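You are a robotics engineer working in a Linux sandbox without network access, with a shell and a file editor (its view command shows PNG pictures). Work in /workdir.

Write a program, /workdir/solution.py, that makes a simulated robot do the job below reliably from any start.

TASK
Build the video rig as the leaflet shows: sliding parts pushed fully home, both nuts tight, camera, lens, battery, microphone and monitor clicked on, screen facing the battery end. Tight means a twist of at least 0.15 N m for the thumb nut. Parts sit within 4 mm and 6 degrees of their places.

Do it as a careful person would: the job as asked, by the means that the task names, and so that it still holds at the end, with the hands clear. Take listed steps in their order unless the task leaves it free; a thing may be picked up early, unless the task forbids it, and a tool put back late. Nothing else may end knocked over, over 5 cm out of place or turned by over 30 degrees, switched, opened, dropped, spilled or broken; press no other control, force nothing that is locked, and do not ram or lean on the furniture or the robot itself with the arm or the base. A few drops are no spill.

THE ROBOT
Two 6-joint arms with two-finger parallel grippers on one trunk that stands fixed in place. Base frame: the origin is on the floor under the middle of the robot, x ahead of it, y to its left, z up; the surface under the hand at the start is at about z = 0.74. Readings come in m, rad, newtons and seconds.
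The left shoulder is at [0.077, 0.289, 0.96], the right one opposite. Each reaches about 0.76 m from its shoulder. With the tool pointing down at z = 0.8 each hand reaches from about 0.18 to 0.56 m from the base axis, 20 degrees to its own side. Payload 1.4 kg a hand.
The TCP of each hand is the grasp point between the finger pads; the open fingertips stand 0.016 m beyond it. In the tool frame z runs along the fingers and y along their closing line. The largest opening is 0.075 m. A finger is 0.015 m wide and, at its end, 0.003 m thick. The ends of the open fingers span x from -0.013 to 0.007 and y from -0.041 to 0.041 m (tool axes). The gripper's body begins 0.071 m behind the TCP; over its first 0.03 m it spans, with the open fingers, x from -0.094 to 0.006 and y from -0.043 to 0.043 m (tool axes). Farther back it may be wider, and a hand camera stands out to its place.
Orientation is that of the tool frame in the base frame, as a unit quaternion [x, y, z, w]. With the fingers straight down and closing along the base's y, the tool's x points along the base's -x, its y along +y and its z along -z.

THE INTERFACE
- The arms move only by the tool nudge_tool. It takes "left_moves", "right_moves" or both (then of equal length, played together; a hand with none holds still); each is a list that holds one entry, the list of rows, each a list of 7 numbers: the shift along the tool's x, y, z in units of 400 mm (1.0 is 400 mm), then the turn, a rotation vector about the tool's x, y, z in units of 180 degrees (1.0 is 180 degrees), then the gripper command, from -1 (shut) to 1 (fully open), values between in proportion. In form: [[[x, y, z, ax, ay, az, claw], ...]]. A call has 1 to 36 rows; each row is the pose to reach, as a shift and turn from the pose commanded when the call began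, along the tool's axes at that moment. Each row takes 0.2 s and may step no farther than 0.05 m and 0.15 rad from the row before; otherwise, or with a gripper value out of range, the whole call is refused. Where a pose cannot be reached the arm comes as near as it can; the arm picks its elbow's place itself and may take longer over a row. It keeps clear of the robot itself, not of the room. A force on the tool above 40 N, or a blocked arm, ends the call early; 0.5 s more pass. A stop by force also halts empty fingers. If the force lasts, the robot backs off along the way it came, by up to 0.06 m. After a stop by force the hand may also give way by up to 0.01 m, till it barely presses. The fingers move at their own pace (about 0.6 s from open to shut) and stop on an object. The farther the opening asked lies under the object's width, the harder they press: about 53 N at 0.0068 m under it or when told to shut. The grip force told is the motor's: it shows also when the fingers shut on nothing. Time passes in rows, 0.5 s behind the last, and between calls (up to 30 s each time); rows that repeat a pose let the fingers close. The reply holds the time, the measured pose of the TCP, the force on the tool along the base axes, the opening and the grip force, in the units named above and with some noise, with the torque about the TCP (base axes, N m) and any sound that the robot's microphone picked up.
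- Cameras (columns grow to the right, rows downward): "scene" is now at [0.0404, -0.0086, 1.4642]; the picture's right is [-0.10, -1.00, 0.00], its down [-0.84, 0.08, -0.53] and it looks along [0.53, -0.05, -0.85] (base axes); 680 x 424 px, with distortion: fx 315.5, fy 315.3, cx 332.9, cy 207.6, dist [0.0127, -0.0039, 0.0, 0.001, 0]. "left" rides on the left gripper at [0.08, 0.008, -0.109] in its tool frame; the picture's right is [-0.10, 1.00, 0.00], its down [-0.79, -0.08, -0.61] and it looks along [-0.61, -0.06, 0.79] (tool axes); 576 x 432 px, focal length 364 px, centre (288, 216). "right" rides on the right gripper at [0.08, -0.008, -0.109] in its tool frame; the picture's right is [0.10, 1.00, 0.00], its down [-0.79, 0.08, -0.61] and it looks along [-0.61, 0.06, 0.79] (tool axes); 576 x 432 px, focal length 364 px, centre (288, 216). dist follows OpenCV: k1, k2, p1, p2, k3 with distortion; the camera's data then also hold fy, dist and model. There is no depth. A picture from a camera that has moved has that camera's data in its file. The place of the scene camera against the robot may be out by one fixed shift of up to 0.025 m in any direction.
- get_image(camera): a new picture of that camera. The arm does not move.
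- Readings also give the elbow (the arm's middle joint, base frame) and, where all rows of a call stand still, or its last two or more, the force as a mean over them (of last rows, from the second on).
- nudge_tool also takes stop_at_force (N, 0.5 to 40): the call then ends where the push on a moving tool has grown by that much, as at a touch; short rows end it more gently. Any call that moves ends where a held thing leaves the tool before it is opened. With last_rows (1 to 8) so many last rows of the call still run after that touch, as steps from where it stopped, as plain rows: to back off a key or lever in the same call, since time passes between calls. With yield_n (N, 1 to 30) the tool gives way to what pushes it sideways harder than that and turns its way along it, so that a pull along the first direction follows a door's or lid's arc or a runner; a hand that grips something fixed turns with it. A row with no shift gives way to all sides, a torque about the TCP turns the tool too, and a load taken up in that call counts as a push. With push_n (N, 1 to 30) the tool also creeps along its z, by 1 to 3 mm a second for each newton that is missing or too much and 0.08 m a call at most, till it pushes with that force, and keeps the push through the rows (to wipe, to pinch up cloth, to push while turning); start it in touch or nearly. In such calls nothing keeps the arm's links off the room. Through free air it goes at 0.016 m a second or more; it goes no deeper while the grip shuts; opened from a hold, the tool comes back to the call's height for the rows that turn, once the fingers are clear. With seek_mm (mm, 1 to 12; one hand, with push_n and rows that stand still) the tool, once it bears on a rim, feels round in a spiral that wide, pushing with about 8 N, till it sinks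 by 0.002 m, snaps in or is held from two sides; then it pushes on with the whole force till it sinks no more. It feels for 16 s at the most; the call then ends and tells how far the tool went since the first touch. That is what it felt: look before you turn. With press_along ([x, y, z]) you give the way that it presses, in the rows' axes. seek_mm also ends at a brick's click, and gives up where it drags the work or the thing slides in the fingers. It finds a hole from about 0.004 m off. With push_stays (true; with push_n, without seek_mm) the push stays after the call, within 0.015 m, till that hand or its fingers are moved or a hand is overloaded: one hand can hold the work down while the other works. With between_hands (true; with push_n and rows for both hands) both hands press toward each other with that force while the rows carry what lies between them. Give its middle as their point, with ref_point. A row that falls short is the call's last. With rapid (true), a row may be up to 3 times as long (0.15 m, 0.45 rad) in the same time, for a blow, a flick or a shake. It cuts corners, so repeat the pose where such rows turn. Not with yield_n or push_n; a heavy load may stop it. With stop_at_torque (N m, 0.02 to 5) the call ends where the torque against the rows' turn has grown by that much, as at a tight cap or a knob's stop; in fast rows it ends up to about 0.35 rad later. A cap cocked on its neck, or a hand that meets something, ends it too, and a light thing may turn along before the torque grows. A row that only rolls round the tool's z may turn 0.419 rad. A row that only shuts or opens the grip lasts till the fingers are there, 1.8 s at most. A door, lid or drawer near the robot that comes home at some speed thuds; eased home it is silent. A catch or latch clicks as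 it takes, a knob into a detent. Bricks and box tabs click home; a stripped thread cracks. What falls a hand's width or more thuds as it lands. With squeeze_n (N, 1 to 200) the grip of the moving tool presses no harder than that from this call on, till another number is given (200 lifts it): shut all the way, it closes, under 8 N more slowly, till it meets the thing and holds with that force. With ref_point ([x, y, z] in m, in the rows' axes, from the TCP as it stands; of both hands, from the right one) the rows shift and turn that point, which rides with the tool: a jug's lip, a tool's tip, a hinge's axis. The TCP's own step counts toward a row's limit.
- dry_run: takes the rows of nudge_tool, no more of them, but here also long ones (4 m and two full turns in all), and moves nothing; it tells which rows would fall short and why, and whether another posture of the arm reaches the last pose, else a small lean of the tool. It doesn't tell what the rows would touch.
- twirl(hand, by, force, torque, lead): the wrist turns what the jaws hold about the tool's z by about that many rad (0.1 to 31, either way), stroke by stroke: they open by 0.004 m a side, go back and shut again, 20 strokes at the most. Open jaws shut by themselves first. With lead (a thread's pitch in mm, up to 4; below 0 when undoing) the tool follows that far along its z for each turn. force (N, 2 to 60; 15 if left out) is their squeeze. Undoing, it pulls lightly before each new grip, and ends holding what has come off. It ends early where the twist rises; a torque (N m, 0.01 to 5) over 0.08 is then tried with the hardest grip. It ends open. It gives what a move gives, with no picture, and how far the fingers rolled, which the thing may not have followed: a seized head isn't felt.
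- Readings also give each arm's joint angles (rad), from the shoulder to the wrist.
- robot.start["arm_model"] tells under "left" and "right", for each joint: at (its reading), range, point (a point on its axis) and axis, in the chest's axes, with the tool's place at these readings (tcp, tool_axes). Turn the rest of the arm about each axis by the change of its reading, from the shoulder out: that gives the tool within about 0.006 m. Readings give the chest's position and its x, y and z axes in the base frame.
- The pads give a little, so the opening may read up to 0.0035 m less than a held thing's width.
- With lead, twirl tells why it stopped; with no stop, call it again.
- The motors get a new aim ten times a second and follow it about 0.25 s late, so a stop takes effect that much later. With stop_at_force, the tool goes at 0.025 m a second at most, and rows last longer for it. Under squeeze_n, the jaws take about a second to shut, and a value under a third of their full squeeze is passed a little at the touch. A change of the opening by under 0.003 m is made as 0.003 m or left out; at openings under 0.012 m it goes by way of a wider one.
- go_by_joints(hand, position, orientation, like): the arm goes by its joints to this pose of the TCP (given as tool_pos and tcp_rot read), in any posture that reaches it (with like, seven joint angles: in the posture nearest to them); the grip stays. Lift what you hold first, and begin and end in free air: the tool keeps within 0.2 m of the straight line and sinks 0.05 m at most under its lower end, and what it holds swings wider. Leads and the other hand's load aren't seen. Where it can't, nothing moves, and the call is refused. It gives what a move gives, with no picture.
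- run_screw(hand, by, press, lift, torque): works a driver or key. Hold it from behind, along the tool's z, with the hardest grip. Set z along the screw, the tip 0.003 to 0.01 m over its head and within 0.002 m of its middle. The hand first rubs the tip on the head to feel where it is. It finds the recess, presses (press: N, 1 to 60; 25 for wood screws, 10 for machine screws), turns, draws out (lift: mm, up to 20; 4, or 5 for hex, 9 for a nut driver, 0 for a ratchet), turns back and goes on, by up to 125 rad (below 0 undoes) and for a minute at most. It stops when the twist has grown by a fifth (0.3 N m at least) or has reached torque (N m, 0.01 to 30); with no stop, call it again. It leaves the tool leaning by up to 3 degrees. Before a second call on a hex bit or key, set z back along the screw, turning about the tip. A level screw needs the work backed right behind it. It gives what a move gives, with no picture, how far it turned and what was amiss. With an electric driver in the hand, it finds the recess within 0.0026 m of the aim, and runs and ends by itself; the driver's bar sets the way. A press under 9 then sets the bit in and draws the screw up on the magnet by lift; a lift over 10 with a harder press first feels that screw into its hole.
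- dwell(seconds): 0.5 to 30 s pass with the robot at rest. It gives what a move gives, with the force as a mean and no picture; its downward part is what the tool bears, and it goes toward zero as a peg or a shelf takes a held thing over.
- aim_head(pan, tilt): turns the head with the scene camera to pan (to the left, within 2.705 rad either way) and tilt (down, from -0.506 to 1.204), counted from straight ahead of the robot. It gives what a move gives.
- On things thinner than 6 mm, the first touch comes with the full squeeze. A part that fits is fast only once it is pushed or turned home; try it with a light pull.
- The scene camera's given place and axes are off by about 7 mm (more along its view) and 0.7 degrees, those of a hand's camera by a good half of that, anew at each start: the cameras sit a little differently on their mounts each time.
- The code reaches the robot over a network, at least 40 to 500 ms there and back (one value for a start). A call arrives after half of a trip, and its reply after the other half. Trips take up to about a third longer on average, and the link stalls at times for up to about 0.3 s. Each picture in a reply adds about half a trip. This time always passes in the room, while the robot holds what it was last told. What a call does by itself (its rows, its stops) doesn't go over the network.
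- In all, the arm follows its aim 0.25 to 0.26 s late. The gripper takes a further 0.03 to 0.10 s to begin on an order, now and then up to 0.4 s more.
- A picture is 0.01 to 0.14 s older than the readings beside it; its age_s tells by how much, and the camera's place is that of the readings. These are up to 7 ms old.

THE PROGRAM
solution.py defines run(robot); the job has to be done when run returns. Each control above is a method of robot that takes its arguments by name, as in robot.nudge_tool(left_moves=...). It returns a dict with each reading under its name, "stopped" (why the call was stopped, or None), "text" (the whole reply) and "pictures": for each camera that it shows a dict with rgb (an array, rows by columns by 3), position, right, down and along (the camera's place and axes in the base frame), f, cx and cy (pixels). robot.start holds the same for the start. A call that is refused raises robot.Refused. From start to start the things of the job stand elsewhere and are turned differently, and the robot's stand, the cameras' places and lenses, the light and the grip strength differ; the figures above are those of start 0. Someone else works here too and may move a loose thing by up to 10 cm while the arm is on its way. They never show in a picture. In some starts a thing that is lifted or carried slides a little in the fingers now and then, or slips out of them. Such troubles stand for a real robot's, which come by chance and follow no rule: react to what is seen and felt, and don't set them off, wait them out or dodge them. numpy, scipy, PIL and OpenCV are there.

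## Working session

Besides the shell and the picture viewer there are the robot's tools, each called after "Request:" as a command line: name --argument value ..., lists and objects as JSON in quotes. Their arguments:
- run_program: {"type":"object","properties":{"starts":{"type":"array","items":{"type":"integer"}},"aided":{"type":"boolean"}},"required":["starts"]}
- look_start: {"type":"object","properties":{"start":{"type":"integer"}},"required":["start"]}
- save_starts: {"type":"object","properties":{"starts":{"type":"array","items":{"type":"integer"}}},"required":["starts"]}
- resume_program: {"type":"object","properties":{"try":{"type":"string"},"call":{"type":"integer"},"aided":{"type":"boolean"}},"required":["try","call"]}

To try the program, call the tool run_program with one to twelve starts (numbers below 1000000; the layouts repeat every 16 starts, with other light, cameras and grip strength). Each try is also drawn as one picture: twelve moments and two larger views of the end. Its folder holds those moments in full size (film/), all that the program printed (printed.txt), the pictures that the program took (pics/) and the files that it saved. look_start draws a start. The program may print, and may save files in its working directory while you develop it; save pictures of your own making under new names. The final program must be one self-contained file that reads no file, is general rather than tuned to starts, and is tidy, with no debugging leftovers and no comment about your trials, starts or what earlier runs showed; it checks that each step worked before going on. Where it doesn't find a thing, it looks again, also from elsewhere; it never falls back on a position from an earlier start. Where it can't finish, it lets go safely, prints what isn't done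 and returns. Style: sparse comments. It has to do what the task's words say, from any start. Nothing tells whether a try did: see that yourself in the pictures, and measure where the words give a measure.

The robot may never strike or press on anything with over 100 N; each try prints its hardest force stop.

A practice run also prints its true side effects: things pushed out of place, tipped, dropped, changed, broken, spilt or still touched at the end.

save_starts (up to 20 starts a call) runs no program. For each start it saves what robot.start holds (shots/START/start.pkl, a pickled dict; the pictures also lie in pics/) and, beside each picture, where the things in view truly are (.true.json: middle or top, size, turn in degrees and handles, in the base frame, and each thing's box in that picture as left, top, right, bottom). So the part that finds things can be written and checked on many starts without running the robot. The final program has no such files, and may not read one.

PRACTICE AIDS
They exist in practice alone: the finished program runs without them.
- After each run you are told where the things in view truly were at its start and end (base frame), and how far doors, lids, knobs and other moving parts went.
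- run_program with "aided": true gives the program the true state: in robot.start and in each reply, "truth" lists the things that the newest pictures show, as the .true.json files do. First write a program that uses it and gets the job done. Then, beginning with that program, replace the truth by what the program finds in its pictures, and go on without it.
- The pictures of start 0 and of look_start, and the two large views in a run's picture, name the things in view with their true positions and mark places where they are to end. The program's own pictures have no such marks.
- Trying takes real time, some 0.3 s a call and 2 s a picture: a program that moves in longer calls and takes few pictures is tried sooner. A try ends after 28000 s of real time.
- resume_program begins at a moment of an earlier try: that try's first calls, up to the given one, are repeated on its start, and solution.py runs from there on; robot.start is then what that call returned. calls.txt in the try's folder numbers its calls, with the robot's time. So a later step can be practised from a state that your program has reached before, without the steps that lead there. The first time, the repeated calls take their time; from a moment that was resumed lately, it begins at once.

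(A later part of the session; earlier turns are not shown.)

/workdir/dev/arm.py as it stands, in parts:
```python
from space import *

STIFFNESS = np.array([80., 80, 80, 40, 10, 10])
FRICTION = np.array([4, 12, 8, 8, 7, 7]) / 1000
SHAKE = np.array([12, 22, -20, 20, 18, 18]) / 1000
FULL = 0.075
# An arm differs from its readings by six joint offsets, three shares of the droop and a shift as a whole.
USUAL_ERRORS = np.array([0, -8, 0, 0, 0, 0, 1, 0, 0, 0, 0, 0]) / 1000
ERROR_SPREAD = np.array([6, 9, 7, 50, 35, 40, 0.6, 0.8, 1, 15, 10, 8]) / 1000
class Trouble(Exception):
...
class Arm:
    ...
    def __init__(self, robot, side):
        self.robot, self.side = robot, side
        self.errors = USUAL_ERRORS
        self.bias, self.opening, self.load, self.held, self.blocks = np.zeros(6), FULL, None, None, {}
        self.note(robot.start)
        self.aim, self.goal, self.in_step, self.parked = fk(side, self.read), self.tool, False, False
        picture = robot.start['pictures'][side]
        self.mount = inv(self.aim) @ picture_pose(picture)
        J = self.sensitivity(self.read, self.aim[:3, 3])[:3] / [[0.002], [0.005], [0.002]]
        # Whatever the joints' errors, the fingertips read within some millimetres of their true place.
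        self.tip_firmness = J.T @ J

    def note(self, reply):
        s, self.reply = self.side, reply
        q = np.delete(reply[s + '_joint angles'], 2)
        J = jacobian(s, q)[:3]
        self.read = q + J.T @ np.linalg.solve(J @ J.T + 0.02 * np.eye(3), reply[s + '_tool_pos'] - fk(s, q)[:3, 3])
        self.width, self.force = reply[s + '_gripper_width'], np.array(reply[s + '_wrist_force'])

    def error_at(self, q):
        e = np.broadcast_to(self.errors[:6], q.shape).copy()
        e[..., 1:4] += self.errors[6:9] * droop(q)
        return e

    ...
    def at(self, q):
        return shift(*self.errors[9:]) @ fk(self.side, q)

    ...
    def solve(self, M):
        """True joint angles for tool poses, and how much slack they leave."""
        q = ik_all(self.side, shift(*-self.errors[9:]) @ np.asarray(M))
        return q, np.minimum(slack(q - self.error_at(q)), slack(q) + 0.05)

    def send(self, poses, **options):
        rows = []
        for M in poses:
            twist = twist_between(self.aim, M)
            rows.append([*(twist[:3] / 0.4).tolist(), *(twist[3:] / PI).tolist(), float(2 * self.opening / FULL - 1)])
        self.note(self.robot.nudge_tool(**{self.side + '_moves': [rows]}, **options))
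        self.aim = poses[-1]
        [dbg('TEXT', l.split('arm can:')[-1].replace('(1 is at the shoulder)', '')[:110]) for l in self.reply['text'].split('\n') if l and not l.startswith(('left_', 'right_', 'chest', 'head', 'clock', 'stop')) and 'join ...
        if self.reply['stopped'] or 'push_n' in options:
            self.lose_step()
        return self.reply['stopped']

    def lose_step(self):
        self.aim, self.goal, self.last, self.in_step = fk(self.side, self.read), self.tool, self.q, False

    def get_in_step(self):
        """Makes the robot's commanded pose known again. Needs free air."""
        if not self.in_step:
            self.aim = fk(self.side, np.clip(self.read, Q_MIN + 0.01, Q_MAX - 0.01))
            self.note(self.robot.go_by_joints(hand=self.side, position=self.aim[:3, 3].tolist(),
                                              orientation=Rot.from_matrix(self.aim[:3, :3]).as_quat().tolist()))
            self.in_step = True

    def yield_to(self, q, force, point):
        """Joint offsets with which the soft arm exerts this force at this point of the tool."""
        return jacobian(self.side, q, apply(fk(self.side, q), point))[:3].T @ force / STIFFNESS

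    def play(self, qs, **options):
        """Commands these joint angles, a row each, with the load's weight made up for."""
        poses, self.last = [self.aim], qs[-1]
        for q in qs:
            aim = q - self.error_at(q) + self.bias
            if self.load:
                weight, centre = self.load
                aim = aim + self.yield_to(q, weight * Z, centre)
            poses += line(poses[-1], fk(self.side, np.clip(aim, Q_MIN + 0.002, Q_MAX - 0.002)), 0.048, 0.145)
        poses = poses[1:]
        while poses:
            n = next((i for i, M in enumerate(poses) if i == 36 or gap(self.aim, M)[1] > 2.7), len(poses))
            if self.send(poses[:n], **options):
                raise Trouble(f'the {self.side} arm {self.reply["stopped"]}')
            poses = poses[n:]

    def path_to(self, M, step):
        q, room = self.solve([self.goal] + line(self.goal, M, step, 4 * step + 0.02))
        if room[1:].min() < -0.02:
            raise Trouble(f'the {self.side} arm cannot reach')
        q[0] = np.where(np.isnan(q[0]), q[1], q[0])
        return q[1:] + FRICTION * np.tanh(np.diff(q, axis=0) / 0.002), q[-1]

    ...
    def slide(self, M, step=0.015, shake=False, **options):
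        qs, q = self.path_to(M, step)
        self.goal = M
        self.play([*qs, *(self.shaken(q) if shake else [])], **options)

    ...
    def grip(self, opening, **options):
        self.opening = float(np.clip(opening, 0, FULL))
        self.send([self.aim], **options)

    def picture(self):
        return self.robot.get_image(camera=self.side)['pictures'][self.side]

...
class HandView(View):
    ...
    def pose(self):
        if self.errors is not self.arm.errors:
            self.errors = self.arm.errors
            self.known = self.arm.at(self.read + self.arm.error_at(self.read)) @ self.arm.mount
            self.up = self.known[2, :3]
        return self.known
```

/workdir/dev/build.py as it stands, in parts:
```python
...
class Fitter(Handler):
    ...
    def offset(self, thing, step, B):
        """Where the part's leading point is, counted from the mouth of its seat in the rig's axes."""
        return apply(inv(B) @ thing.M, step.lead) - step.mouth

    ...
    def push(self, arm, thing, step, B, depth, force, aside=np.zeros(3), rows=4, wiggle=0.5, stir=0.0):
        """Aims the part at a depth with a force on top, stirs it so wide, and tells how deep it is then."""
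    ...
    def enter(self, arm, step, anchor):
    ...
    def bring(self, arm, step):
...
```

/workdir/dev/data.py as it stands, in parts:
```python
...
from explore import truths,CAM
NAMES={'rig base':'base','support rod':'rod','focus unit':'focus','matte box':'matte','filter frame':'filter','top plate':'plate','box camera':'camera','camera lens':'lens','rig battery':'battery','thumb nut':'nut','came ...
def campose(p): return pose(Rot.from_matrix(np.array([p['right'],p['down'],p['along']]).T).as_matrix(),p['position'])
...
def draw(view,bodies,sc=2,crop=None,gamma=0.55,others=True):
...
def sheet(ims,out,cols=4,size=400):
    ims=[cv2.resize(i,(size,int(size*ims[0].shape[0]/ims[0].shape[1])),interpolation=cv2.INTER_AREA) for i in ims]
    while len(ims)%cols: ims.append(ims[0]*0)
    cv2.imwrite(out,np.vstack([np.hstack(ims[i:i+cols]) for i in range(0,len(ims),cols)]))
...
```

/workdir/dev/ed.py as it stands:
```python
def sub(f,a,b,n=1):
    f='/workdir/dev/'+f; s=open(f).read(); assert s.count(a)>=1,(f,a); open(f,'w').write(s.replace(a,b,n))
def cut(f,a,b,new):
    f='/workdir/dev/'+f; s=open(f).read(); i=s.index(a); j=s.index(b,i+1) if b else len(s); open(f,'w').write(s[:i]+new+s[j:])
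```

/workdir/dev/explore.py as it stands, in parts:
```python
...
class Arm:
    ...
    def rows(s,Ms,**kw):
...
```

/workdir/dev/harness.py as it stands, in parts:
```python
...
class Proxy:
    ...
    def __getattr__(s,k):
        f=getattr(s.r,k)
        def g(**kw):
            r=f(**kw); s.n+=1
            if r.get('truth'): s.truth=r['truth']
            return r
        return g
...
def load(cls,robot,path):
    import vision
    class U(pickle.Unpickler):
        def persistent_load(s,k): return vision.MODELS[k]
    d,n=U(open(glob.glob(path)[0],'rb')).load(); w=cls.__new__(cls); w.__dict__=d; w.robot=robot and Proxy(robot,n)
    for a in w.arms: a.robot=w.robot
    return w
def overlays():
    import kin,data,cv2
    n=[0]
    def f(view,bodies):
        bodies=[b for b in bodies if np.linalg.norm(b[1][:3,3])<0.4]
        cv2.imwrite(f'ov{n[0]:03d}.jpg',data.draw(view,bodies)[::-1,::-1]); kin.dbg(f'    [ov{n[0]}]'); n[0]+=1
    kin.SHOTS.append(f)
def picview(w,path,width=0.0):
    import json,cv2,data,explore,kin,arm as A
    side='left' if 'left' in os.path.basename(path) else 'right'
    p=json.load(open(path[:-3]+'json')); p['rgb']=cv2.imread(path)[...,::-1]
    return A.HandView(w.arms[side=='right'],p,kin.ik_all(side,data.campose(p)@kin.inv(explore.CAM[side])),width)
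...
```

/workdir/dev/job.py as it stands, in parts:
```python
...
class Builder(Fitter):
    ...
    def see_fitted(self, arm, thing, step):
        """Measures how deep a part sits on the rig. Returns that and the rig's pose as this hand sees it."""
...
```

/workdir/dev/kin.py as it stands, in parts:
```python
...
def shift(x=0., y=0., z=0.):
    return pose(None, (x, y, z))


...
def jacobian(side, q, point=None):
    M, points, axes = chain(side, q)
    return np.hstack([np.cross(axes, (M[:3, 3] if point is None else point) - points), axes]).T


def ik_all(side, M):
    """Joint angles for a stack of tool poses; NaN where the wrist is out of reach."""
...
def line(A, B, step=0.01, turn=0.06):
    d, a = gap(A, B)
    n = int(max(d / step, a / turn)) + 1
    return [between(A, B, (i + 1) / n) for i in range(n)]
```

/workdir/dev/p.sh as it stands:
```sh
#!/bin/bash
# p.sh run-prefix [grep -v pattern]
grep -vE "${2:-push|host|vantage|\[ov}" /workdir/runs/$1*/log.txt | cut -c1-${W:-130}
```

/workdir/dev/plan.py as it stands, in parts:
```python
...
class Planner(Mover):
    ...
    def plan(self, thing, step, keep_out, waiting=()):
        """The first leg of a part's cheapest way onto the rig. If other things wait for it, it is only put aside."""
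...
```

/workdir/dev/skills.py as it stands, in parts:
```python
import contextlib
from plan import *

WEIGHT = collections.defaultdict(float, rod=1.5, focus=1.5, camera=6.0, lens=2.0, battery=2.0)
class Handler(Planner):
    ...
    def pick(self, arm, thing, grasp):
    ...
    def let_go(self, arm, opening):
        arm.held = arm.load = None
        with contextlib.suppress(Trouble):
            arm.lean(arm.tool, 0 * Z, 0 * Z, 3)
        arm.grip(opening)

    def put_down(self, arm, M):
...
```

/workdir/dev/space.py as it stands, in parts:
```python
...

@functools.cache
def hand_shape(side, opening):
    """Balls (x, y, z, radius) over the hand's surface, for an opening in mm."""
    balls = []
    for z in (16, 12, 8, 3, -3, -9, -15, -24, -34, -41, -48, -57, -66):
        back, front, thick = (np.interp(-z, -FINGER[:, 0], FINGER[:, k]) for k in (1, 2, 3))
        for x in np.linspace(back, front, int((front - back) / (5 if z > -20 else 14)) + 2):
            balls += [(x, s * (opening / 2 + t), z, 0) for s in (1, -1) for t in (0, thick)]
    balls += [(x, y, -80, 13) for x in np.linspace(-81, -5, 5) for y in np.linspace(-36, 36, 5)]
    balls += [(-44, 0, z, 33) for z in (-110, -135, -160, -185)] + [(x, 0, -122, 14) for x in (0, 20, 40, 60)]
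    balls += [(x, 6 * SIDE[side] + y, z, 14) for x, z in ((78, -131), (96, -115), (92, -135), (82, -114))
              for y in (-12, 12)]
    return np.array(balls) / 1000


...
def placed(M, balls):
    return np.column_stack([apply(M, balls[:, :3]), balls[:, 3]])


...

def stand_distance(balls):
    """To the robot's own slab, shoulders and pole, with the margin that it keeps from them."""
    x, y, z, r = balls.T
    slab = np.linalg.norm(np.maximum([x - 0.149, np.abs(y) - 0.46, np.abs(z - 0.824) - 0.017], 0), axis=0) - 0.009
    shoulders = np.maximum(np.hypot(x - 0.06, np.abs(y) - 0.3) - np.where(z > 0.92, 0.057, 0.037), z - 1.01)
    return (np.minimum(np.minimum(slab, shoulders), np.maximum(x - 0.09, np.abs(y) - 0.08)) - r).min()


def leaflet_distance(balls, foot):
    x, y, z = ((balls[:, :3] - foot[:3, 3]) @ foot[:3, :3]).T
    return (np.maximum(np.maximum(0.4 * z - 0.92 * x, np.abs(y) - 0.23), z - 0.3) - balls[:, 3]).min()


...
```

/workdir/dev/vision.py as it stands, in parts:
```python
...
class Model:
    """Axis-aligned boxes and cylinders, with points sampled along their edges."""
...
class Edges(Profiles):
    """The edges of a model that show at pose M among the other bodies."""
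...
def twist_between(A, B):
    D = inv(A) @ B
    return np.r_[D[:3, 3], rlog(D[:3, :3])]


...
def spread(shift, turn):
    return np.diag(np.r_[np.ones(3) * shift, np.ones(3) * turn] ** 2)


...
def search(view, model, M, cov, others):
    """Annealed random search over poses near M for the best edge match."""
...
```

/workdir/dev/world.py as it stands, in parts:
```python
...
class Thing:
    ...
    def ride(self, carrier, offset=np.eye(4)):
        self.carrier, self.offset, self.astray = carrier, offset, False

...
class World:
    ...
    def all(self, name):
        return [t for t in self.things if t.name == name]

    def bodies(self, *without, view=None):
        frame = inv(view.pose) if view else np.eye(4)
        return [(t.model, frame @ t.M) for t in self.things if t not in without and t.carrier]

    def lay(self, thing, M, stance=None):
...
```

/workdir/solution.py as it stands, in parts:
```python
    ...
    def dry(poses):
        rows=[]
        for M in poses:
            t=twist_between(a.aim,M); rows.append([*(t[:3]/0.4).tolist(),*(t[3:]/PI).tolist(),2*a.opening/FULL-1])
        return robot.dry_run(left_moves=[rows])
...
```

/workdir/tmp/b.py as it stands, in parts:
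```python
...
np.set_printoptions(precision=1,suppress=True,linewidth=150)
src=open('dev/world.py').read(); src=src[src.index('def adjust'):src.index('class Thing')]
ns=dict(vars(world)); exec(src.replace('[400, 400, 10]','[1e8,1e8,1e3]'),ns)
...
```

```bash
cd /workdir/dev; export OMP_NUM_THREADS=1 OPENBLAS_NUM_THREADS=1; grep -E "out of reach|^\[" ../runs/032_start8/printed.txt | cut -c1-200 | head; cat > /tmp/t2.py <<'E'
import sys,re; sys.path.insert(0,'/workdir/dev')
from harness import *
from arm import *
np.set_printoptions(precision=2)
out=pickle.load(open('/workdir/runs/032_start8/dry.pkl','rb')); rows=[]
for op,P,t in out:
    m=re.search(r'\(row (\d+): ([^;]*); short by ([\d.]+) m',t)
    R=P[0][:3,:3]; n=R.T@-X
    if not m: e=-0.025; why='ok'
    else: e=0.036-0.003*(int(m[1])-1)+float(m[3]); why=m[2][:22]
    rows.append((round(np.degrees(np.arctan2(n[1],n[0]))),round(np.degrees(np.arcsin(n[2]))),round(op*1000),round(P[0][2,3]*1000),round(P[0][1,3]*1000),round(e*1000),why, m and m[3]))
e=np.array([r[5] for r in rows]); print(np.percentile(e,[0,5,25,50,75,90,95,100]))
for r in sorted(rows):
    if r[5]>3: print(r)
E
python3 /tmp/t2.py | cut -c1-80 | head -90
```

```text
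left hand out of reach, approached as far as the arm can: row 5 (row 5: the arm would meet the robot's body; short by 0.003 m and 0.0 rad)
[242.  264.5 798.2]
[0.2084, 0.2666, 0.7975]
left hand out of reach, approached as far as the arm can: row 2 (row 2: the arm would meet the robot's body; short by 0.009 m and 0.0 rad)
head pan, tilt: [-0.065, 1.061] ['stopped', 'text', 'clock', 'left_tool_pos', 'left_tcp_rot', 'left_wrist_force', 'left_moment', 'left_gripper_width', 'left_gripper_force', 'left_joint angles', 'left_
[168.  264.5 798.2]
[242.  264.5 798.2]
[-25.   -25.     3.     8.    12.    17.1   22.25 182.  ]
(-172, -22, 30, 810, 72, 10, 'the arm would meet the', '0.004')
(-168, -3, 30, 800, 27, 8, 'the arm would meet the', '0.005')
(-168, 0, 30, 826, 9, 31, 'the arm would meet the', '0.004')
(-159, 1, 30, 818, 138, 29, 'the arm would meet the', '0.005')
(-155, 6, 30, 756, 200, 6, 'the arm would meet the', '0.003')
(-155, 14, 66, 809, 58, 19, 'the arm would meet the', '0.004')
(-150, -22, 66, 818, 114, 7, 'the arm would meet the', '0.004')
(-148, -7, 66, 759, 29, 7, 'the arm would meet the', '0.004')
(-145, 20, 30, 807, 95, 16, 'the arm would meet the', '0.004')
(-144, -17, 30, 825, 73, 33, 'the arm would meet the', '0.006')
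(-144, -2, 30, 780, 198, 7, 'the arm would meet the', '0.004')
(-144, 1, 30, 817, 254, 32, 'the arm would meet the', '0.005')
(-140, 15, 66, 763, 51, 8, 'the arm would meet the', '0.005')
(-139, -1, 66, 762, 17, 7, 'the arm would meet the', '0.004')
(-139, 2, 66, 763, 110, 5, 'the arm would meet the', '0.005')
(-139, 28, 30, 783, 225, 17, 'the arm would meet the', '0.005')
(-136, 1, 66, 758, 219, 7, 'the arm would meet the', '0.004')
(-135, 13, 66, 785, 110, 19, 'the arm would meet the', '0.004')
(-132, 2, 66, 809, 167, 28, 'the arm would meet the', '0.004')
(-131, -6, 66, 822, 190, 27, 'the arm would meet the', '0.003')
(-129, -12, 66, 784, 168, 7, 'the arm would meet the', '0.004')
(-127, 2, 30, 800, 146, 9, 'the arm would meet the', '0.003')
(-127, 17, 30, 793, 2, 9, 'the arm would meet the', '0.003')
(-125, 6, 30, 812, 248, 21, 'the arm would meet the', '0.003')
(-124, -10, 66, 808, 123, 6, 'the arm would meet the', '0.003')
(-121, 32, 30, 794, 161, 12, 'the arm would meet the', '0.003')
(-119, 6, 30, 828, 74, 20, 'the arm would meet the', '0.005')
(-119, 13, 30, 814, 180, 17, 'the arm would meet the', '0.005')
(-117, -21, 30, 829, 154, 35, 'the arm would meet the', '0.005')
(-116, 15, 30, 796, 346, 11, 'the arm would meet the', '0.005')
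(-107, 26, 66, 766, 380, 8, 'the arm would meet the', '0.005')
(-106, 6, 30, 823, 25, 15, 'the arm would meet the', '0.006')
(-105, -1, 30, 826, 90, 21, 'the arm would meet the', '0.006')
(-102, -14, 66, 789, 161, 16, 'the arm would meet the', '0.004')
(-102, 13, 30, 756, 303, 6, 'the arm would meet the', '0.003')
(-101, 8, 66, 807, 141, 15, 'the arm would meet the', '0.006')
(-101, 33, 66, 759, 382, 8, 'the arm would meet the', '0.005')
(-100, -12, 66, 809, 297, 9, 'the arm would meet the', '0.003')
(-98, -7, 66, 791, 179, 14, 'the arm would meet the', '0.005')
(-96, 18, 66, 779, 57, 14, 'the arm would meet the', '0.005')
(-94, -11, 66, 777, 163, 8, 'the arm would meet the', '0.005')
(-93, -1, 30, 814, 408, 13, 'the arm would meet the', '0.004')
(-91, 8, 66, 762, 158, 10, 'the arm would meet the', '0.004')
(-89, -1, 66, 816, 65, 15, 'the arm would meet the', '0.003')
(-88, -4, 30, 796, 256, 13, 'the arm would meet the', '0.004')
(-88, -4, 66, 767, 29, 9, 'the arm would meet the', '0.003')
(-88, -3, 30, 797, 282, 5, 'the arm would meet the', '0.005')
(-87, -12, 30, 826, 21, 20, 'the arm would meet the', '0.005')
(-84, -7, 66, 817, 93, 17, 'the arm would meet the', '0.005')
(-83, -10, 66, 766, 231, 7, 'the arm would meet the', '0.004')
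(-83, 1, 66, 772, 418, 8, 'the arm would meet the', '0.005')
(-82, 0, 30, 777, 318, 8, 'the arm would meet the', '0.005')
(-81, 20, 30, 827, 205, 7, 'the arm would meet the', '0.004')
(-80, 11, 66, 826, 48, 11, 'the arm would meet the', '0.005')
(-76, -5, 66, 820, 266, 18, 'the arm would meet the', '0.003')
(-76, 20, 30, 767, 8, 10, 'the arm would meet the', '0.004')
(-75, -4, 30, 822, 205, 17, 'the arm would meet the', '0.005')
(-74, 2, 30, 784, 23, 8, 'the arm would meet the', '0.005')
(-74, 26, 66, 781, 146, 11, 'the arm would meet the', '0.005')
(-72, 18, 30, 801, 288, 10, 'the arm would meet the', '0.004')
(-71, 28, 66, 819, 170, 10, 'the arm would meet the', '0.004')
(-70, 20, 66, 776, 118, 9, 'the arm would meet the', '0.003')
(-70, 23, 30, 825, 364, 10, 'the arm would meet the', '0.004')
(-65, 20, 30, 798, 280, 10, 'the arm would meet the', '0.004')
(-63, 25, 66, 770, 431, 12, 'the arm would meet the', '0.006')
(-62, -2, 66, 824, 358, 13, 'the arm would meet the', '0.004')
(-60, -3, 30, 785, 420, 9, 'the arm would meet the', '0.003')
(-60, -3, 66, 775, 394, 7, 'the arm would meet the', '0.004')
(-59, -29, 30, 817, 199, 12, 'the arm would meet the', '0.003')
(-59, -2, 66, 818, 428, 15, 'the arm would meet the', '0.003')
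(-59, 4, 30, 813, 109, 13, 'the arm would meet the', '0.004')
(-55, 11, 30, 773, 152, 8, 'the arm would meet the', '0.005')
(-54, -8, 66, 770, 313, 6, 'the arm would meet the', '0.003')
(-53, -11, 66, 825, 406, 16, 'the arm would meet the', '0.004')
(-53, 3, 30, 828, 267, 11, 'the arm would meet the', '0.005')
(-53, 14, 66, 790, 386, 8, 'the arm would meet the', '0.005')
(-52, -2, 30, 771, 139, 5, 'the arm would meet the', '0.005')
(-50, -29, 30, 808, 163, 8, 'the arm would meet the', '0.005')
(-49, -12, 66, 816, 278, 15, 'the arm would meet the', '0.006')
(-49, -3, 66, 802, 403, 13, 'the arm would meet the', '0.004')
(-49, 5, 30, 779, 133, 8, 'the arm would meet the', '0.005')
(-48, 6, 66, 808, 172, 10, 'the arm would meet the', '0.004')
(-47, 0, 66, 779, 147, 7, 'the arm would meet the', '0.004')
(-46, 1, 30, 756, 187, 33, 'the arm would meet the', '0.003')
(-41, -18, 30, 780, 435, 4, 'the arm would meet the', '0.004')
(-40, 14, 30, 782, 158, 6, 'the arm would meet the', '0.003')
(-39, 13, 66, 799, 186, 9, 'the arm would meet the', '0.003')
(-36, 27, 66, 828, 65, 9, 'the arm would meet the', '0.006')
(-35, -7, 30, 823, 407, 14, 'the arm would meet the', '0.005')
```

```bash
cd /workdir/dev; export OMP_NUM_THREADS=1 OPENBLAS_NUM_THREADS=1; cat > /tmp/t2.py <<'E'
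import sys,re; sys.path.insert(0,'/workdir/dev')
from harness import *
from arm import *
from scipy.optimize import least_squares
np.set_printoptions(precision=3)
out=pickle.load(open('/workdir/runs/032_start8/dry.pkl','rb')); B=[]; OK=[]
for op,P,t in out:
    m=re.search(r'\(row (\d+): ([^;]*); short by ([\d.]+) m',t)
    h=hand_shape('left',round(op*1000))
    if not m: OK.append((P[-1],placed(P[-1],h),t)); continue
    if 'body' in m[2] and float(m[3])<0.01: M=shift(x=float(m[3]))@P[int(m[1])-1]; B.append((M,placed(M,h),h))
    else: print(t[-150:],P[0][:3,3])
print(len(B),len(OK))
def d(p,b,arg=False):
    x,y,z,r=b.T; v=np.linalg.norm(np.maximum([x-p[0],np.abs(y)-0.46,np.maximum(z-p[1],p[2]-z)],0),axis=0)-r-p[3]
    return v.argmin() if arg else v.min()
for z0 in (0.84,0.87):
    r=least_squares(lambda p:[d(p,b)*1000 for _,b,_ in B]+[(p[2]-0.8)*100],[0.15,z0,0.80,0.015],loss='soft_l1',f_scale=2,x_scale=0.01); print(r.x,r.cost,np.percentile(r.fun,[0,5,25,50,75,95,100]))
for (M,b,h),f in zip(B,r.fun):
    if abs(f)>5: n=M[:3,:3].T@-X; print(round(f),M[:3,3],n,h[d(r.x,b,True)])
print([(round(M[1,3],2),round(d(r.x,b)*1000)) for M,b,t in OK]); print(OK[0][2])
E
python3 /tmp/t2.py | cut -c1-700
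```

```text
, 14, 15, 16, 17, 18, 19 (row 1: the arm would meet the robot's body; short by 0.12 m and 0.175 rad; no clear posture reaches the last pose from here) [0.212 0.42  0.805]
 14, 15, 16, 17, 18, 19 (row 1: the arm would meet the robot's body; short by 0.146 m and 0.227 rad; no clear posture reaches the last pose from here) [0.21  0.381 0.827]
 14, 15, 16, 17, 18, 19 (row 1: the arm would meet the robot's body; short by 0.113 m and 0.122 rad; no clear posture reaches the last pose from here) [0.206 0.331 0.79 ]
199 18
[ 0.165  0.857  0.793 -0.   ] 769.8943608167096 [-12.636  -9.466   0.007   0.007   0.919   3.188  36.59 ]
[ 0.165  0.857  0.776 -0.   ] 765.506826256794 [-12.38   -9.301   0.005   0.005   0.899   3.269  36.7  ]
-6 [0.256 0.353 0.769] [ 0.364  0.834 -0.416] [ 0.082  0.018 -0.114  0.014]
-11 [0.207 0.165 0.779] [0.539 0.822 0.182] [ 0.096  0.018 -0.115  0.014]
-12 [0.237 0.398 0.756] [ 0.245  0.933 -0.263] [ 0.096  0.018 -0.115  0.014]
9 [0.235 0.295 0.807] [ 0.798 -0.428 -0.425] [ 0.096 -0.006 -0.115  0.014]
22 [0.203 0.304 0.817] [ 0.977 -0.212  0.032] [ 0.008 -0.047 -0.034  0.   ]
-8 [0.286 0.166 0.789] [ 0.743  0.604 -0.288] [ 0.096  0.018 -0.115  0.014]
-9 [0.251 0.348 0.806] [ 0.604  0.768 -0.214] [ 0.096  0.018 -0.115  0.014]
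-11 [0.251 0.362 0.778] [ 0.387  0.891 -0.239] [ 0.092  0.018 -0.135  0.014]
-12 [0.29  0.003 0.788] [ 0.923 -0.124 -0.365] [ 0.096 -0.006 -0.115  0.014]
-6 [0.21  0.15  0.758] [-0.093 -0.994  0.063] [-0.081 -0.036 -0.08   0.013]
-5 [0.211 0.285 0.775] [ 0.303  0.95  -0.072] [-0.005  0.036 -0.08   0.013]
-5 [0.199 0.378 0.778] [ 0.878 -0.44  -0.187] [-0.005 -0.036 -0.08   0.013]
-7 [0.209 0.282 0.797] [ 0.032 -0.998 -0.057] [-0.062 -0.036 -0.08   0.013]
-9 [0.241 0.179 0.766] [ 0.633 -0.755 -0.172] [ 0.096 -0.006 -0.115  0.014]
-6 [0.205 0.421 0.77 ] [0.12  0.992 0.026] [-0.005  0.036 -0.08   0.013]
8 [0.184 0.262 0.798] [ 0.975 -0.098  0.197] [ 0.008 -0.018  0.008  0.   ]
-12 [0.254 0.127 0.773] [ 0.435 -0.78  -0.45 ] [ 0.096 -0.006 -0.115  0.014]
-11 [0.303 0.212 0.769] [ 0.894  0.258 -0.365] [ 0.092  0.018 -0.135  0.014]
-10 [0.308 0.356 0.787] [ 0.776 -0.349 -0.525] [ 0.092 -0.006 -0.135  0.014]
37 [0.22  0.3   0.824] [0.914 0.405 0.028] [ 0.008  0.032 -0.041  0.   ]
-9 [0.212 0.435 0.78 ] [ 0.72  -0.62  -0.311] [-0.005 -0.036 -0.08   0.013]
8 [0.196 0.338 0.761] [0.972 0.232 0.042] [ 0.082  0.018 -0.114  0.014]
-6 [0.239 0.382 0.763] [-0.276 -0.953 -0.129] [-0.081 -0.036 -0.08   0.013]
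31 [0.211 0.324 0.827] [0.902 0.419 0.1  ] [ 0.008  0.029 -0.034  0.   ]
-12 [0.28  0.284 0.794] [ 0.564 -0.673 -0.478] [ 0.096 -0.006 -0.115  0.014]
-6 [0.238 0.148 0.755] [-0.1   -0.951 -0.292] [-0.081 -0.036 -0.08   0.013]
17 [0.192 0.302 0.82 ] [0.962 0.007 0.273] [0.008 0.018 0.008 0.   ]
-8 [0.255 0.432 0.796] [ 0.243  0.889 -0.389] [ 0.096  0.018 -0.115  0.014]
-9 [0.169 0.428 0.773] [0.932 0.35  0.095] [-0.005  0.036 -0.08   0.013]
5 [0.219 0.248 0.812] [-0.574 -0.813  0.096] [-0.05  -0.029 -0.034  0.   ]
-7 [0.206 0.318 0.777] [ 0.145 -0.989 -0.007] [-0.005 -0.036 -0.08   0.013]
-6 [0.204 0.158 0.782] [ 0.743 -0.622  0.248] [ 0.096  0.018 -0.115  0.014]
-6 [0.214 0.362 0.797] [ 0.389  0.91  -0.145] [-0.005  0.036 -0.08   0.013]
-12 [0.221 0.052 0.797] [ 0.193 -0.94  -0.283] [-0.005 -0.036 -0.08   0.013]
-6 [0.256 0.189 0.773] [-0.408 -0.881 -0.239] [-0.081 -0.036 -0.08   0.013]
[(np.float64(0.42), 0), (np.float64(0.44), -3), (np.float64(0.41), -9), (np.float64(0.42), 0), (np.float64(0.0), 0), (np.float64(0.43), 0), (np.float64(0.38), -8), (np.float64(0.02), 14), (np.float64(0.05), 4), (np.float64(0.09), 19), (np.float64(0.08), 1), (np.float64(0.27), 0), (np.float64(0.02), -1), (np.float64(0.28), 16), (np.float64(0.28), 0), (np.float64(0.05), 1), (np.float64(0.35), 14), (np.float64(0.09), 2)]
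every row is in reach
```

```bash
cd /workdir/dev; export OMP_NUM_THREADS=1 OPENBLAS_NUM_THREADS=1; ls ../runs/031_start1/pics | sed -n '1,200p' | grep png | tr '\n' ' ' | cut -c1-900; cat > /tmp/t3.py <<'E'
import sys,re; sys.path.insert(0,'/workdir/dev')
from harness import *
from job import *
import data
w=load(Builder,None,'/workdir/runs/031_start1/ck_nut.pkl')
S=Model([box((-100,165),pm(460),(777,857),'grey')])
ims=[]
for f in sorted(glob.glob('/workdir/runs/031_start1/pics/*t.png'))[2:]:
    v=picview(w,f,0.03); M=inv(v.pose)
    e=Edges(v,S,M,[],5)
    if e.n>150:
        ft=Fit(v,S,M,spread(0.006,0.0001)); print(f[-14:],e.n,round(ft.score,2),twist_between(M,ft.M)[:3]*1000)
        if len(ims)<6 and (len(ims)<4 or int(f.split('/')[-1][:3])>133): ims.append(data.draw(v,[(S,M)]))
data.sheet(ims,'/tmp/m.png',3,450)
E
python3 /tmp/t3.py | head -24
```

```text
000_left.png 000_right.png 000_scene.png 006_left.png 009_left.png 011_left.png 014_left.png 016_left.png 019_left.png 023_left.png 025_left.png 029_right.png 032_right.png 034_right.png 037_right.png 039_right.png 042_right.png 046_right.png 048_right.png 051_right.png 060_right.png 063_right.png 071_right.png 074_right.png 080_right.png 082_right.png 088_right.png 114_right.png 117_right.png 120_right.png 122_right.png 125_right.png 127_right.png 134_right.png 138_right.png 143_right.png 161_right.png 165_right.png 168_right.png 170_right.png 172_right.png 175_right.png 178_right.png 180_right.png 182_right.png 185_right.png 188_right.png 190_right.png 192_right.png 195_right.png 197_right.png 199_right.png 201_right.png 204_right.png 207_right.png 209_right.png 211_right.png 214_right.png 217_right.png 219_right.png 221_right.png 224_right.png 227_right.png 229_right.png 231_right.png
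s/006_left.png 265 0.9 [-4.3 -0.  -0. ]
s/009_left.png 180 0.47 [ 8.4 -0.  -6.4]
s/011_left.png 537 0.46 [11.7  0.2 24.6]
s/014_left.png 191 0.51 [ 11.7  -0.  -11.1]
s/016_left.png 236 0.44 [ 1.8  2.8 -2.4]
s/019_left.png 214 0.44 [-6.2  0.4  1. ]
/029_right.png 252 0.95 [-2.5  0.  -0.2]
/034_right.png 420 0.67 [12.2 -2.  28.3]
/039_right.png 362 0.34 [2.8 6.3 2.5]
/042_right.png 183 0.41 [-8.  3.  4.]
/082_right.png 178 0.38 [ 5.8  0.  -3.6]
/114_right.png 205 0.39 [11.9  0.  -3.2]
/138_right.png 452 0.38 [-0.3 -4.7 -5.7]
/143_right.png 247 0.39 [  4.9 -13.   -8.2]
/161_right.png 246 0.39 [10.2 -2.9  0.1]
/168_right.png 315 0.43 [ 5.5  1.8 20.3]
/170_right.png 389 0.41 [-5.   4.5 10.6]
/172_right.png 321 0.32 [-1.2  4.7 -8.2]
/178_right.png 246 0.56 [ -0.7   7.8 -10.7]
/180_right.png 345 0.49 [-15.7 -14.2 -30.5]
/182_right.png 331 0.63 [-5.   0.9  0.3]
/188_right.png 294 0.26 [ -9.2  -7.3 -26.5]
/190_right.png 229 0.63 [ 0.2  2.6 11.2]
/192_right.png 247 0.27 [-4.9  1.3  3.7]
```

View /tmp/m.png

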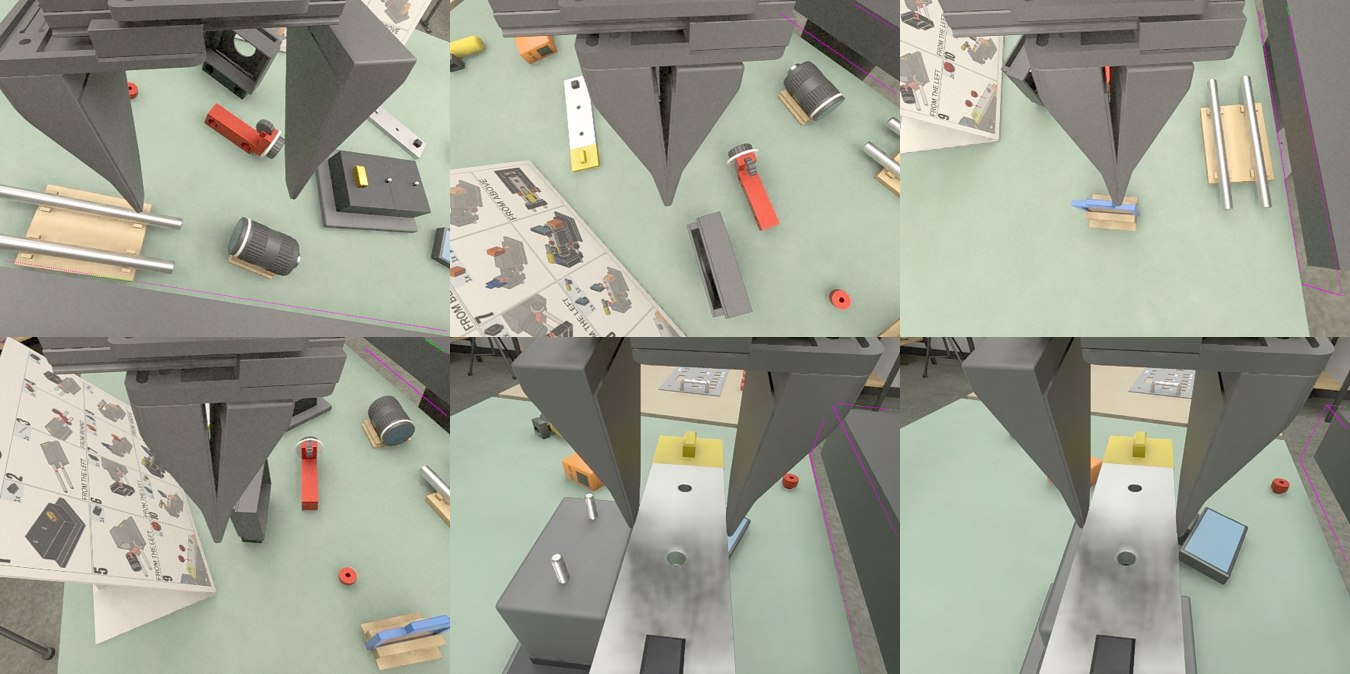

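```bash
cd /workdir/dev; cat ed.py; grep "\[ck" ../runs/031_start10/log.txt; python3 - <<'E'
from ed import *
cut('space.py','def stand_distance','def leaflet_distance','''def stand_distance(balls):
    """To the robot's own slab, shoulders and pole, with the margin that it keeps from them."""
    x, y, z, r = balls.T
    slab = np.array([x - 0.165, np.abs(y) - 0.46, z - 0.857])
    slab = np.linalg.norm(np.maximum(slab, 0), axis=0) + np.minimum(slab.max(0), 0)
    shoulders = np.maximum(np.hypot(x - 0.06, np.abs(y) - 0.3) - np.where(z > 0.92, 0.057, 0.037), z - 1.01)
    return (np.minimum(np.minimum(slab, shoulders), np.maximum(x - 0.09, np.abs(y) - 0.08)) - r).min()


''')
sub('space.py',"for y in np.linspace(-36, 36, 5)]","for y in np.linspace(-32, 32, 5)]")
sub('space.py',"\n\n@functools.cache\ndef hand_shape","SLAB = Model([box((-50, 150), pm(440), (780, 842), 'grey')], 0.05)\n\n\n@functools.cache\ndef hand_shape")
sub('world.py',"""        return [(t.model, frame @ t.M) for t in self.things if t not in without and t.carrier]
""","""        bodies = [(t.model, frame @ t.M) for t in self.things if t not in without and t.carrier]
        return bodies + [(SLAB, frame)] * bool(view)
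""")
cut('arm.py','    def send(self','    def yield_to','''    def send(self, poses, **options):
        rows = []
        for M in poses:
            twist = twist_between(self.aim, M)
            rows.append([*(twist[:3] / 0.4).tolist(), *(twist[3:] / PI).tolist(), float(2 * self.opening / FULL - 1)])
        self.note(self.robot.nudge_tool(**{self.side + '_moves': [rows]}, **options))
        self.aim, text = poses[-1], self.reply['text']
        self.clicked |= 'heard' in text and 'snap' in text
        [dbg('TEXT', l.split('arm can:')[-1].replace('(1 is at the shoulder)', '')[:110], len(rows)) for l in self.reply['text'].split('\\n') if l and not l.startswith(('left_', 'right_', 'chest', 'head', 'clock', 'stop')) and 'joints allow' not in l]
        if self.reply['stopped']:
            self.lose_step()
            raise Trouble(f'the {self.side} arm {self.reply["stopped"]}')
        short = re.search(r'as far as the arm can:([^(]*)', text)
        if short and str(len(rows)) in re.findall(r'\\d+', short[1]):
            self.lose_step()
            if gap(self.aim, poses[-1])[0] > 0.015:
                raise Trouble(f'the {self.side} arm fell short')
        elif short:
            self.in_step = False

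    def lose_step(self):
        self.aim, self.goal, self.last, self.in_step = fk(self.side, self.read), self.tool, self.q, False

    def get_in_step(self):
        """Makes the robot's commanded pose known again. Needs free air."""
        if not self.in_step:
            aim = self.command(self.q)
            with contextlib.suppress(self.robot.Refused):
                self.note(self.robot.go_by_joints(hand=self.side, position=aim[:3, 3].tolist(),
                                                  orientation=Rot.from_matrix(aim[:3, :3]).as_quat().tolist()))
                self.aim, self.in_step = aim, True
                if self.reply['stopped']:
                    self.lose_step()

''')
cut('arm.py','    def play(self','    def path_to','''    def command(self, q):
        """The pose to ask of the robot for these joint angles, with the load's weight made up for."""
        aim = q - self.error_at(q) + self.bias
        if self.load:
            weight, centre = self.load
            aim = aim + self.yield_to(q, weight * Z, centre)
        return fk(self.side, np.clip(aim, Q_LOW + 0.004, Q_MAX - 0.004))

    def play(self, qs, **options):
        """Commands these joint angles, a row each."""
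        poses, self.last = [self.aim], qs[-1]
        for q in qs:
            poses += line(poses[-1], self.command(q), 0.048, 0.145)
        poses = poses[1:]
        while poses:
            n = next((i for i, M in enumerate(poses) if i == 36 or gap(self.aim, M)[1] > 2.7), len(poses))
            self.send(poses[:n], **options)
            poses = poses[n:] and line(self.aim, poses[n], 0.049, 0.148) + poses[n + 1:]

''')
sub('arm.py','from space import *','import contextlib\nimport re\nfrom space import *')
sub('arm.py',"        self.aim, self.goal, self.in_step, self.parked = fk(side, self.read), self.tool, False, False\n","        self.lose_step()\n        self.parked = self.clicked = False\n")
sub('arm.py',"FULL = 0.075\n","FULL = 0.075\nQ_LOW = np.maximum(Q_MIN, [-9, -9, FORE_BEND + 0.08, -9, -9, -9])\n")
sub('harness.py',"        f=getattr(s.r,k)\n","        f=getattr(s.r,k)\n        if k=='Refused': return f\n")
sub('harness.py',"    for a in w.arms: a.robot=w.robot\n    return w","    for a in w.arms: a.robot=w.robot; a.clicked=False\n    if robot:\n        import kin,cv2; cv2.setNumThreads(1); kin.LOG.append(open('log.txt','w')); overlays()\n        for a in w.arms: a.note(robot.start)\n    return w")
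E
cat > ../solution.py <<'E'
import sys; sys.path.insert(0,'/workdir/dev')
from harness import *
from job import *
def run(robot):
    STEPS[:]=[k for k in STEPS if k.name in 'camera plate nut'.split()]
    w=load(Builder,robot,'/workdir/runs/031_start10/ck_plate.pkl')
    def tr(arm):
        arm.picture(); return [(t['centre'],t['yaw']) for t in w.robot.truth if t['name']=='thumb nut' and t['centre'][2]>0.8]
    def wrench(arm):
        J=jacobian(arm.side,arm.q); return np.linalg.solve(J.T,STIFFNESS*(ik_all(arm.side,arm.aim)-arm.read))*[1,1,1,100,100,100]
    for n,step in enumerate(STEPS[2:]):
        leg=min((w.plan(t,step,np.zeros((1,2))) for t in w.all('nut') if t.lying),key=lambda l:l.cost)
        while leg.place is not None:
            w.pick(leg.arm,leg.thing,leg.grasp); w.put_down(leg.arm,leg.place); leg=w.plan(leg.thing,step,np.zeros((1,2)))
        arm,thing=leg.arm,leg.thing
        w.pick(arm,thing,leg.grasp); B=w.enter(arm,step,w.bring(arm,step)); w.push(arm,thing,step,B,0.003,1)
        dbg('truth',tr(arm),[t for t in w.robot.truth if t['name']=='thumb nut'][:1],arm.q)
        if n==1:
            for _ in range(4):
                arm.note(w.robot.twirl(hand=arm.side,by=31,force=15,torque=0.3,lead=1.0)); arm.lose_step()
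                dbg('  twirl',w.offset(thing,step,B)*1000,arm.width,arm.q,[l for l in arm.reply['text'].split('\n') if not l.startswith(('left_','right_','chest','head'))],tr(arm))
                if arm.reply['stopped']: break
        else:
            N=B@step.at(0.0065); G=inv(arm.seat); angs=np.arange(-36,37)*0.14
            q,room=arm.solve([N@pose(rz(-a))@G for a in angs]); ok=room>0.06
            lo=hi=36
            while ok[lo-1]: lo-=1
            while ok[hi+1]: hi+=1
            dbg('range',lo,hi); k=36; lo=max(lo,hi-22)
            def run_(a,b): 
                p=q[np.linspace(a,b,abs(b-a)+1).astype(int)]
                return [*(p[1:]+FRICTION*np.tanh(np.diff(p,axis=0)/0.002))]+[p[-1]]
            for i in range(14):
                arm.grip(0,squeeze_n=20 if i<13 else 200); wd=arm.width
                arm.play(run_(k,hi)); wr=wrench(arm); off=w.offset(thing,step,B)*1000
                arm.grip(0.038); dbg('stroke',i,wd*1000,wr,off,tr(arm),arm.reply['clock'])
                arm.play(run_(hi,lo)); k=lo
        arm.opening=0.038; thing.ride(w.base,step.place); w.let_go(arm,0.038); arm.slide(shift(z=0.05)@arm.tool); w.done.append(thing)
        dbg(w.see_fitted(arm,thing,step)[0])
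E
```

```text
def sub(f,a,b,n=1):
    f='/workdir/dev/'+f; s=open(f).read(); assert s.count(a)>=1,(f,a); open(f,'w').write(s.replace(a,b,n))
def cut(f,a,b,new):
    f='/workdir/dev/'+f; s=open(f).read(); i=s.index(a); j=s.index(b,i+1) if b else len(s); open(f,'w').write(s[:i]+new+s[j:])
[ck survey call 38]
[ck camera call 114]
[ck plate call 143]
[ck mic call 197]
[ck monitor call 267]
```

Request:
resume_program --try "031_start10" --call 143 --aided true

```text
start 10: the program crashed; ended at 598 s after 123 calls; force stops 0; side effects: none; picture: runs/033_start10/film.png
truly, at the start (base frame, m): rig base middle [0.377, -0.079, 0.769], turned 19.0 degrees; support rod middle [0.355, 0.291, 0.759], turned -179.0 degrees; support rod middle [0.405, 0.291, 0.759], turned -179.0 degrees; focus unit middle [0.592, 0.191, 0.774], turned -177.0 degrees; matte box middle [0.509, 0.29, 0.794], turned 5.0 degrees; filter frame middle [0.437, 0.467, 0.795], turned -76.0 degrees; top plate middle [0.311, -0.283, 0.749], turned 68.0 degrees; box camera middle [0.5, -0.244, 0.769], turned 96.0 degrees; camera lens middle [0.392, 0.119, 0.77], turned 175.0 degrees; rig battery middle [0.577, -0.388, 0.756], turned 61.0 degrees; thumb nut middle [0.58, 0.069, 0.748], turned 98.0 degrees; thumb nut middle [0.596, 0.016, 0.748], turned 120.0 degrees; camera microphone middle [0.59, -0.157, 0.755], turned -94.0 degrees; camera monitor middle [0.341, -0.475, 0.752], turned 138.0 degrees; rod rest middle [0.38, 0.291, 0.749], turned -89.0 degrees; filter rest middle [0.437, 0.467, 0.755], turned -76.0 degrees
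truly, at the end (base frame, m): rig base middle [0.377, -0.079, 0.769], turned 19.0 degrees; support rod middle [0.405, 0.291, 0.759], turned -179.0 degrees; focus unit middle [0.592, 0.191, 0.774], turned -177.0 degrees; matte box middle [0.509, 0.29, 0.794], turned 5.0 degrees; filter frame middle [0.437, 0.467, 0.795], turned -76.0 degrees; top plate middle [0.346, -0.09, 0.866], turned 19.0 degrees; box camera middle [0.346, -0.089, 0.831], turned 19.0 degrees; camera lens middle [0.392, 0.119, 0.77], turned 175.0 degrees; rig battery middle [0.577, -0.388, 0.756], turned 61.0 degrees; thumb nut middle [0.322, -0.098, 0.878], turned -63.0 degrees; camera microphone middle [0.59, -0.157, 0.755], turned -94.0 degrees; camera monitor middle [0.341, -0.475, 0.752], turned 138.0 degrees; rod rest middle [0.38, 0.291, 0.749], turned -89.0 degrees; leaflet middle [0.759, -0.044, 0.873], turned -91.0 degrees
Traceback (most recent call last):
  File "solution.py", line 38, in run
    arm.opening=0.038; thing.ride(w.base,step.place); w.let_go(arm,0.038); arm.slide(shift(z=0.05)@arm.tool); w.done.append(thing)
                                                                           ~~~~~~~~~^^^^^^^^^^^^^^^^^^^^^^^^
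  File "/workdir/dev/arm.py", line 159, in slide
    qs, q = self.path_to(M, step)
            ~~~~~~~~~~~~^^^^^^^^^
  File "/workdir/dev/arm.py", line 150, in path_to
    raise Trouble(f'the {self.side} arm cannot reach')
arm.Trouble: the left arm cannot reach
```

```bash
cd /workdir; W=330 dev/p.sh 033
```

```text
  see nut 0.50 1.00 [-2.4  1.8  1.  -0.7  2.6 -2.2] []
  grip nut 19.0 22.0 [-1.3  0.3 -0.4]
  weight 1.3
  hold nut 0.65/0.90 0.65/0.90 0.65/0.89 64 [-1.1  0.2 -0.3 -1.2 -2.4  0.5]
  hold nut 0.53/0.90 0.53/0.90 0.24/0.96 64 [-0.9  0.2 -0.6 -1.9 -5.   0.9]
  down [0.2 1.8 1.2 8.6 4.1 2.8]
  see nut 0.54 1.00 [0.3 1.  2.2 0.9 0.6 0.5] []
  see nut 0.46 1.00 [ 0.4 -0.4  0.4 -2.1  0.8  1.3] []
  grip nut 20.2 22.0 [-0.1  1.   0.8]
  weight 0.8
  hold nut 0.71/0.84 0.74/0.84 0.74/0.84 51 [ 0.9  0.2 -0.3 -0.1  2.5 -0.1]
  hold nut 0.45/0.88 0.45/0.88 0.45/0.89 50 [ 0.8  0.2 -0.3 -0.5  2.  -0.1]
  rig 0.67 0.94 468 [-0.9  2.4  6.2 -4.6  6.2 -2. ]
  hold nut 0.47/0.88 0.47/0.88 0.47/0.89 50 [ 0.7  0.2  0.  -0.1  0.7 -0.1]
truth [([0.323, -0.098, 0.88], 30.0)] [{'name': 'thumb nut', 'centre': [0.323, -0.098, 0.88], 'size': [0.022, 0.022, 0.016], 'yaw': 30.0, 'tilt': 0, 'foot_top_z': [0.872, 0.888]}] [ 1.1  0.8  1.   1.3  1.6 -1.7]
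range 30 38
stroke 0 20.2 [  -1.     3.8   -1.8 -117.1  -45.3  -27. ] [-0.8  0.9 -4.5] [([0.323, -0.097, 0.88], 16.0)] 473.6
stroke 1 20.9 [  -6.8   14.5   -5.  -392.  -208.   -75.7] [-0.6  0.8 -7.3] [([0.323, -0.097, 0.88], -47.0)] 482.9
stroke 2 19.7 [ -1.    3.   -0.7 -82.5 -34.3 -23.1] [-0.8  0.7 -6.3] [([0.323, -0.097, 0.88], -108.0)] 492.1
stroke 3 20.9 [  -1.3    4.6   -1.8 -133.1  -57.4  -31.7] [-1.8  0.9 -5.4] [([0.323, -0.097, 0.88], -170.0)] 501.0
stroke 4 20.2 [  -4.9   10.8   -6.2 -321.  -179.4  -58.8] [-0.9  1.  -2. ] [([0.322, -0.098, 0.879], 125.0)] 510.2
stroke 5 20.2 [  -6.3   14.    -8.5 -413.6 -233.5  -76.3] [-1.4  0.8  0.1] [([0.322, -0.098, 0.879], 70.0)] 519.3
stroke 6 20.6 [  -4.3   10.7   -6.7 -322.6 -173.5  -62.9] [-2.1  1.1 -0.9] [([0.322, -0.098, 0.879], 8.0)] 528.8
stroke 7 20.400000000000002 [  -2.4    4.9   -1.4 -133.   -73.   -33.5] [-0.1  0.6 -6.5] [([0.322, -0.098, 0.879], -55.0)] 537.8
stroke 8 20.2 [  -7.6   15.2   -7.4 -432.1 -253.6  -75.6] [-1.1  1.  -3.7] [([0.322, -0.098, 0.879], -109.0)] 547.3
stroke 9 20.9 [  -1.3    3.7   -0.9 -106.6  -51.6  -25.7] [-1.7  1.5 -7.4] [([0.322, -0.098, 0.879], -171.0)] 557.0
stroke 10 20.400000000000002 [  -1.9    4.8   -0.3 -124.1  -53.8  -30. ] [-0.9  1.1 -9.2] [([0.322, -0.098, 0.878], 122.0)] 566.0
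stroke 11 20.400000000000002 [  0.    2.   -1.5 -75.3 -27.3 -22.6] [-2.3  1.5 -4.4] [([0.322, -0.098, 0.878], 62.0)] 575.0
stroke 12 20.9 [  -3.7    8.1   -2.5 -220.6 -120.2  -47.8] [-1.8  1.1 -7.6] [([0.323, -0.098, 0.878], -1.0)] 584.2
stroke 13 19.0 [  -1.2    3.9   -3.9 -141.8  -78.1  -30.3] [-2.1  1.4 -1. ] [([0.322, -0.098, 0.878], -63.0)] 592.4
```

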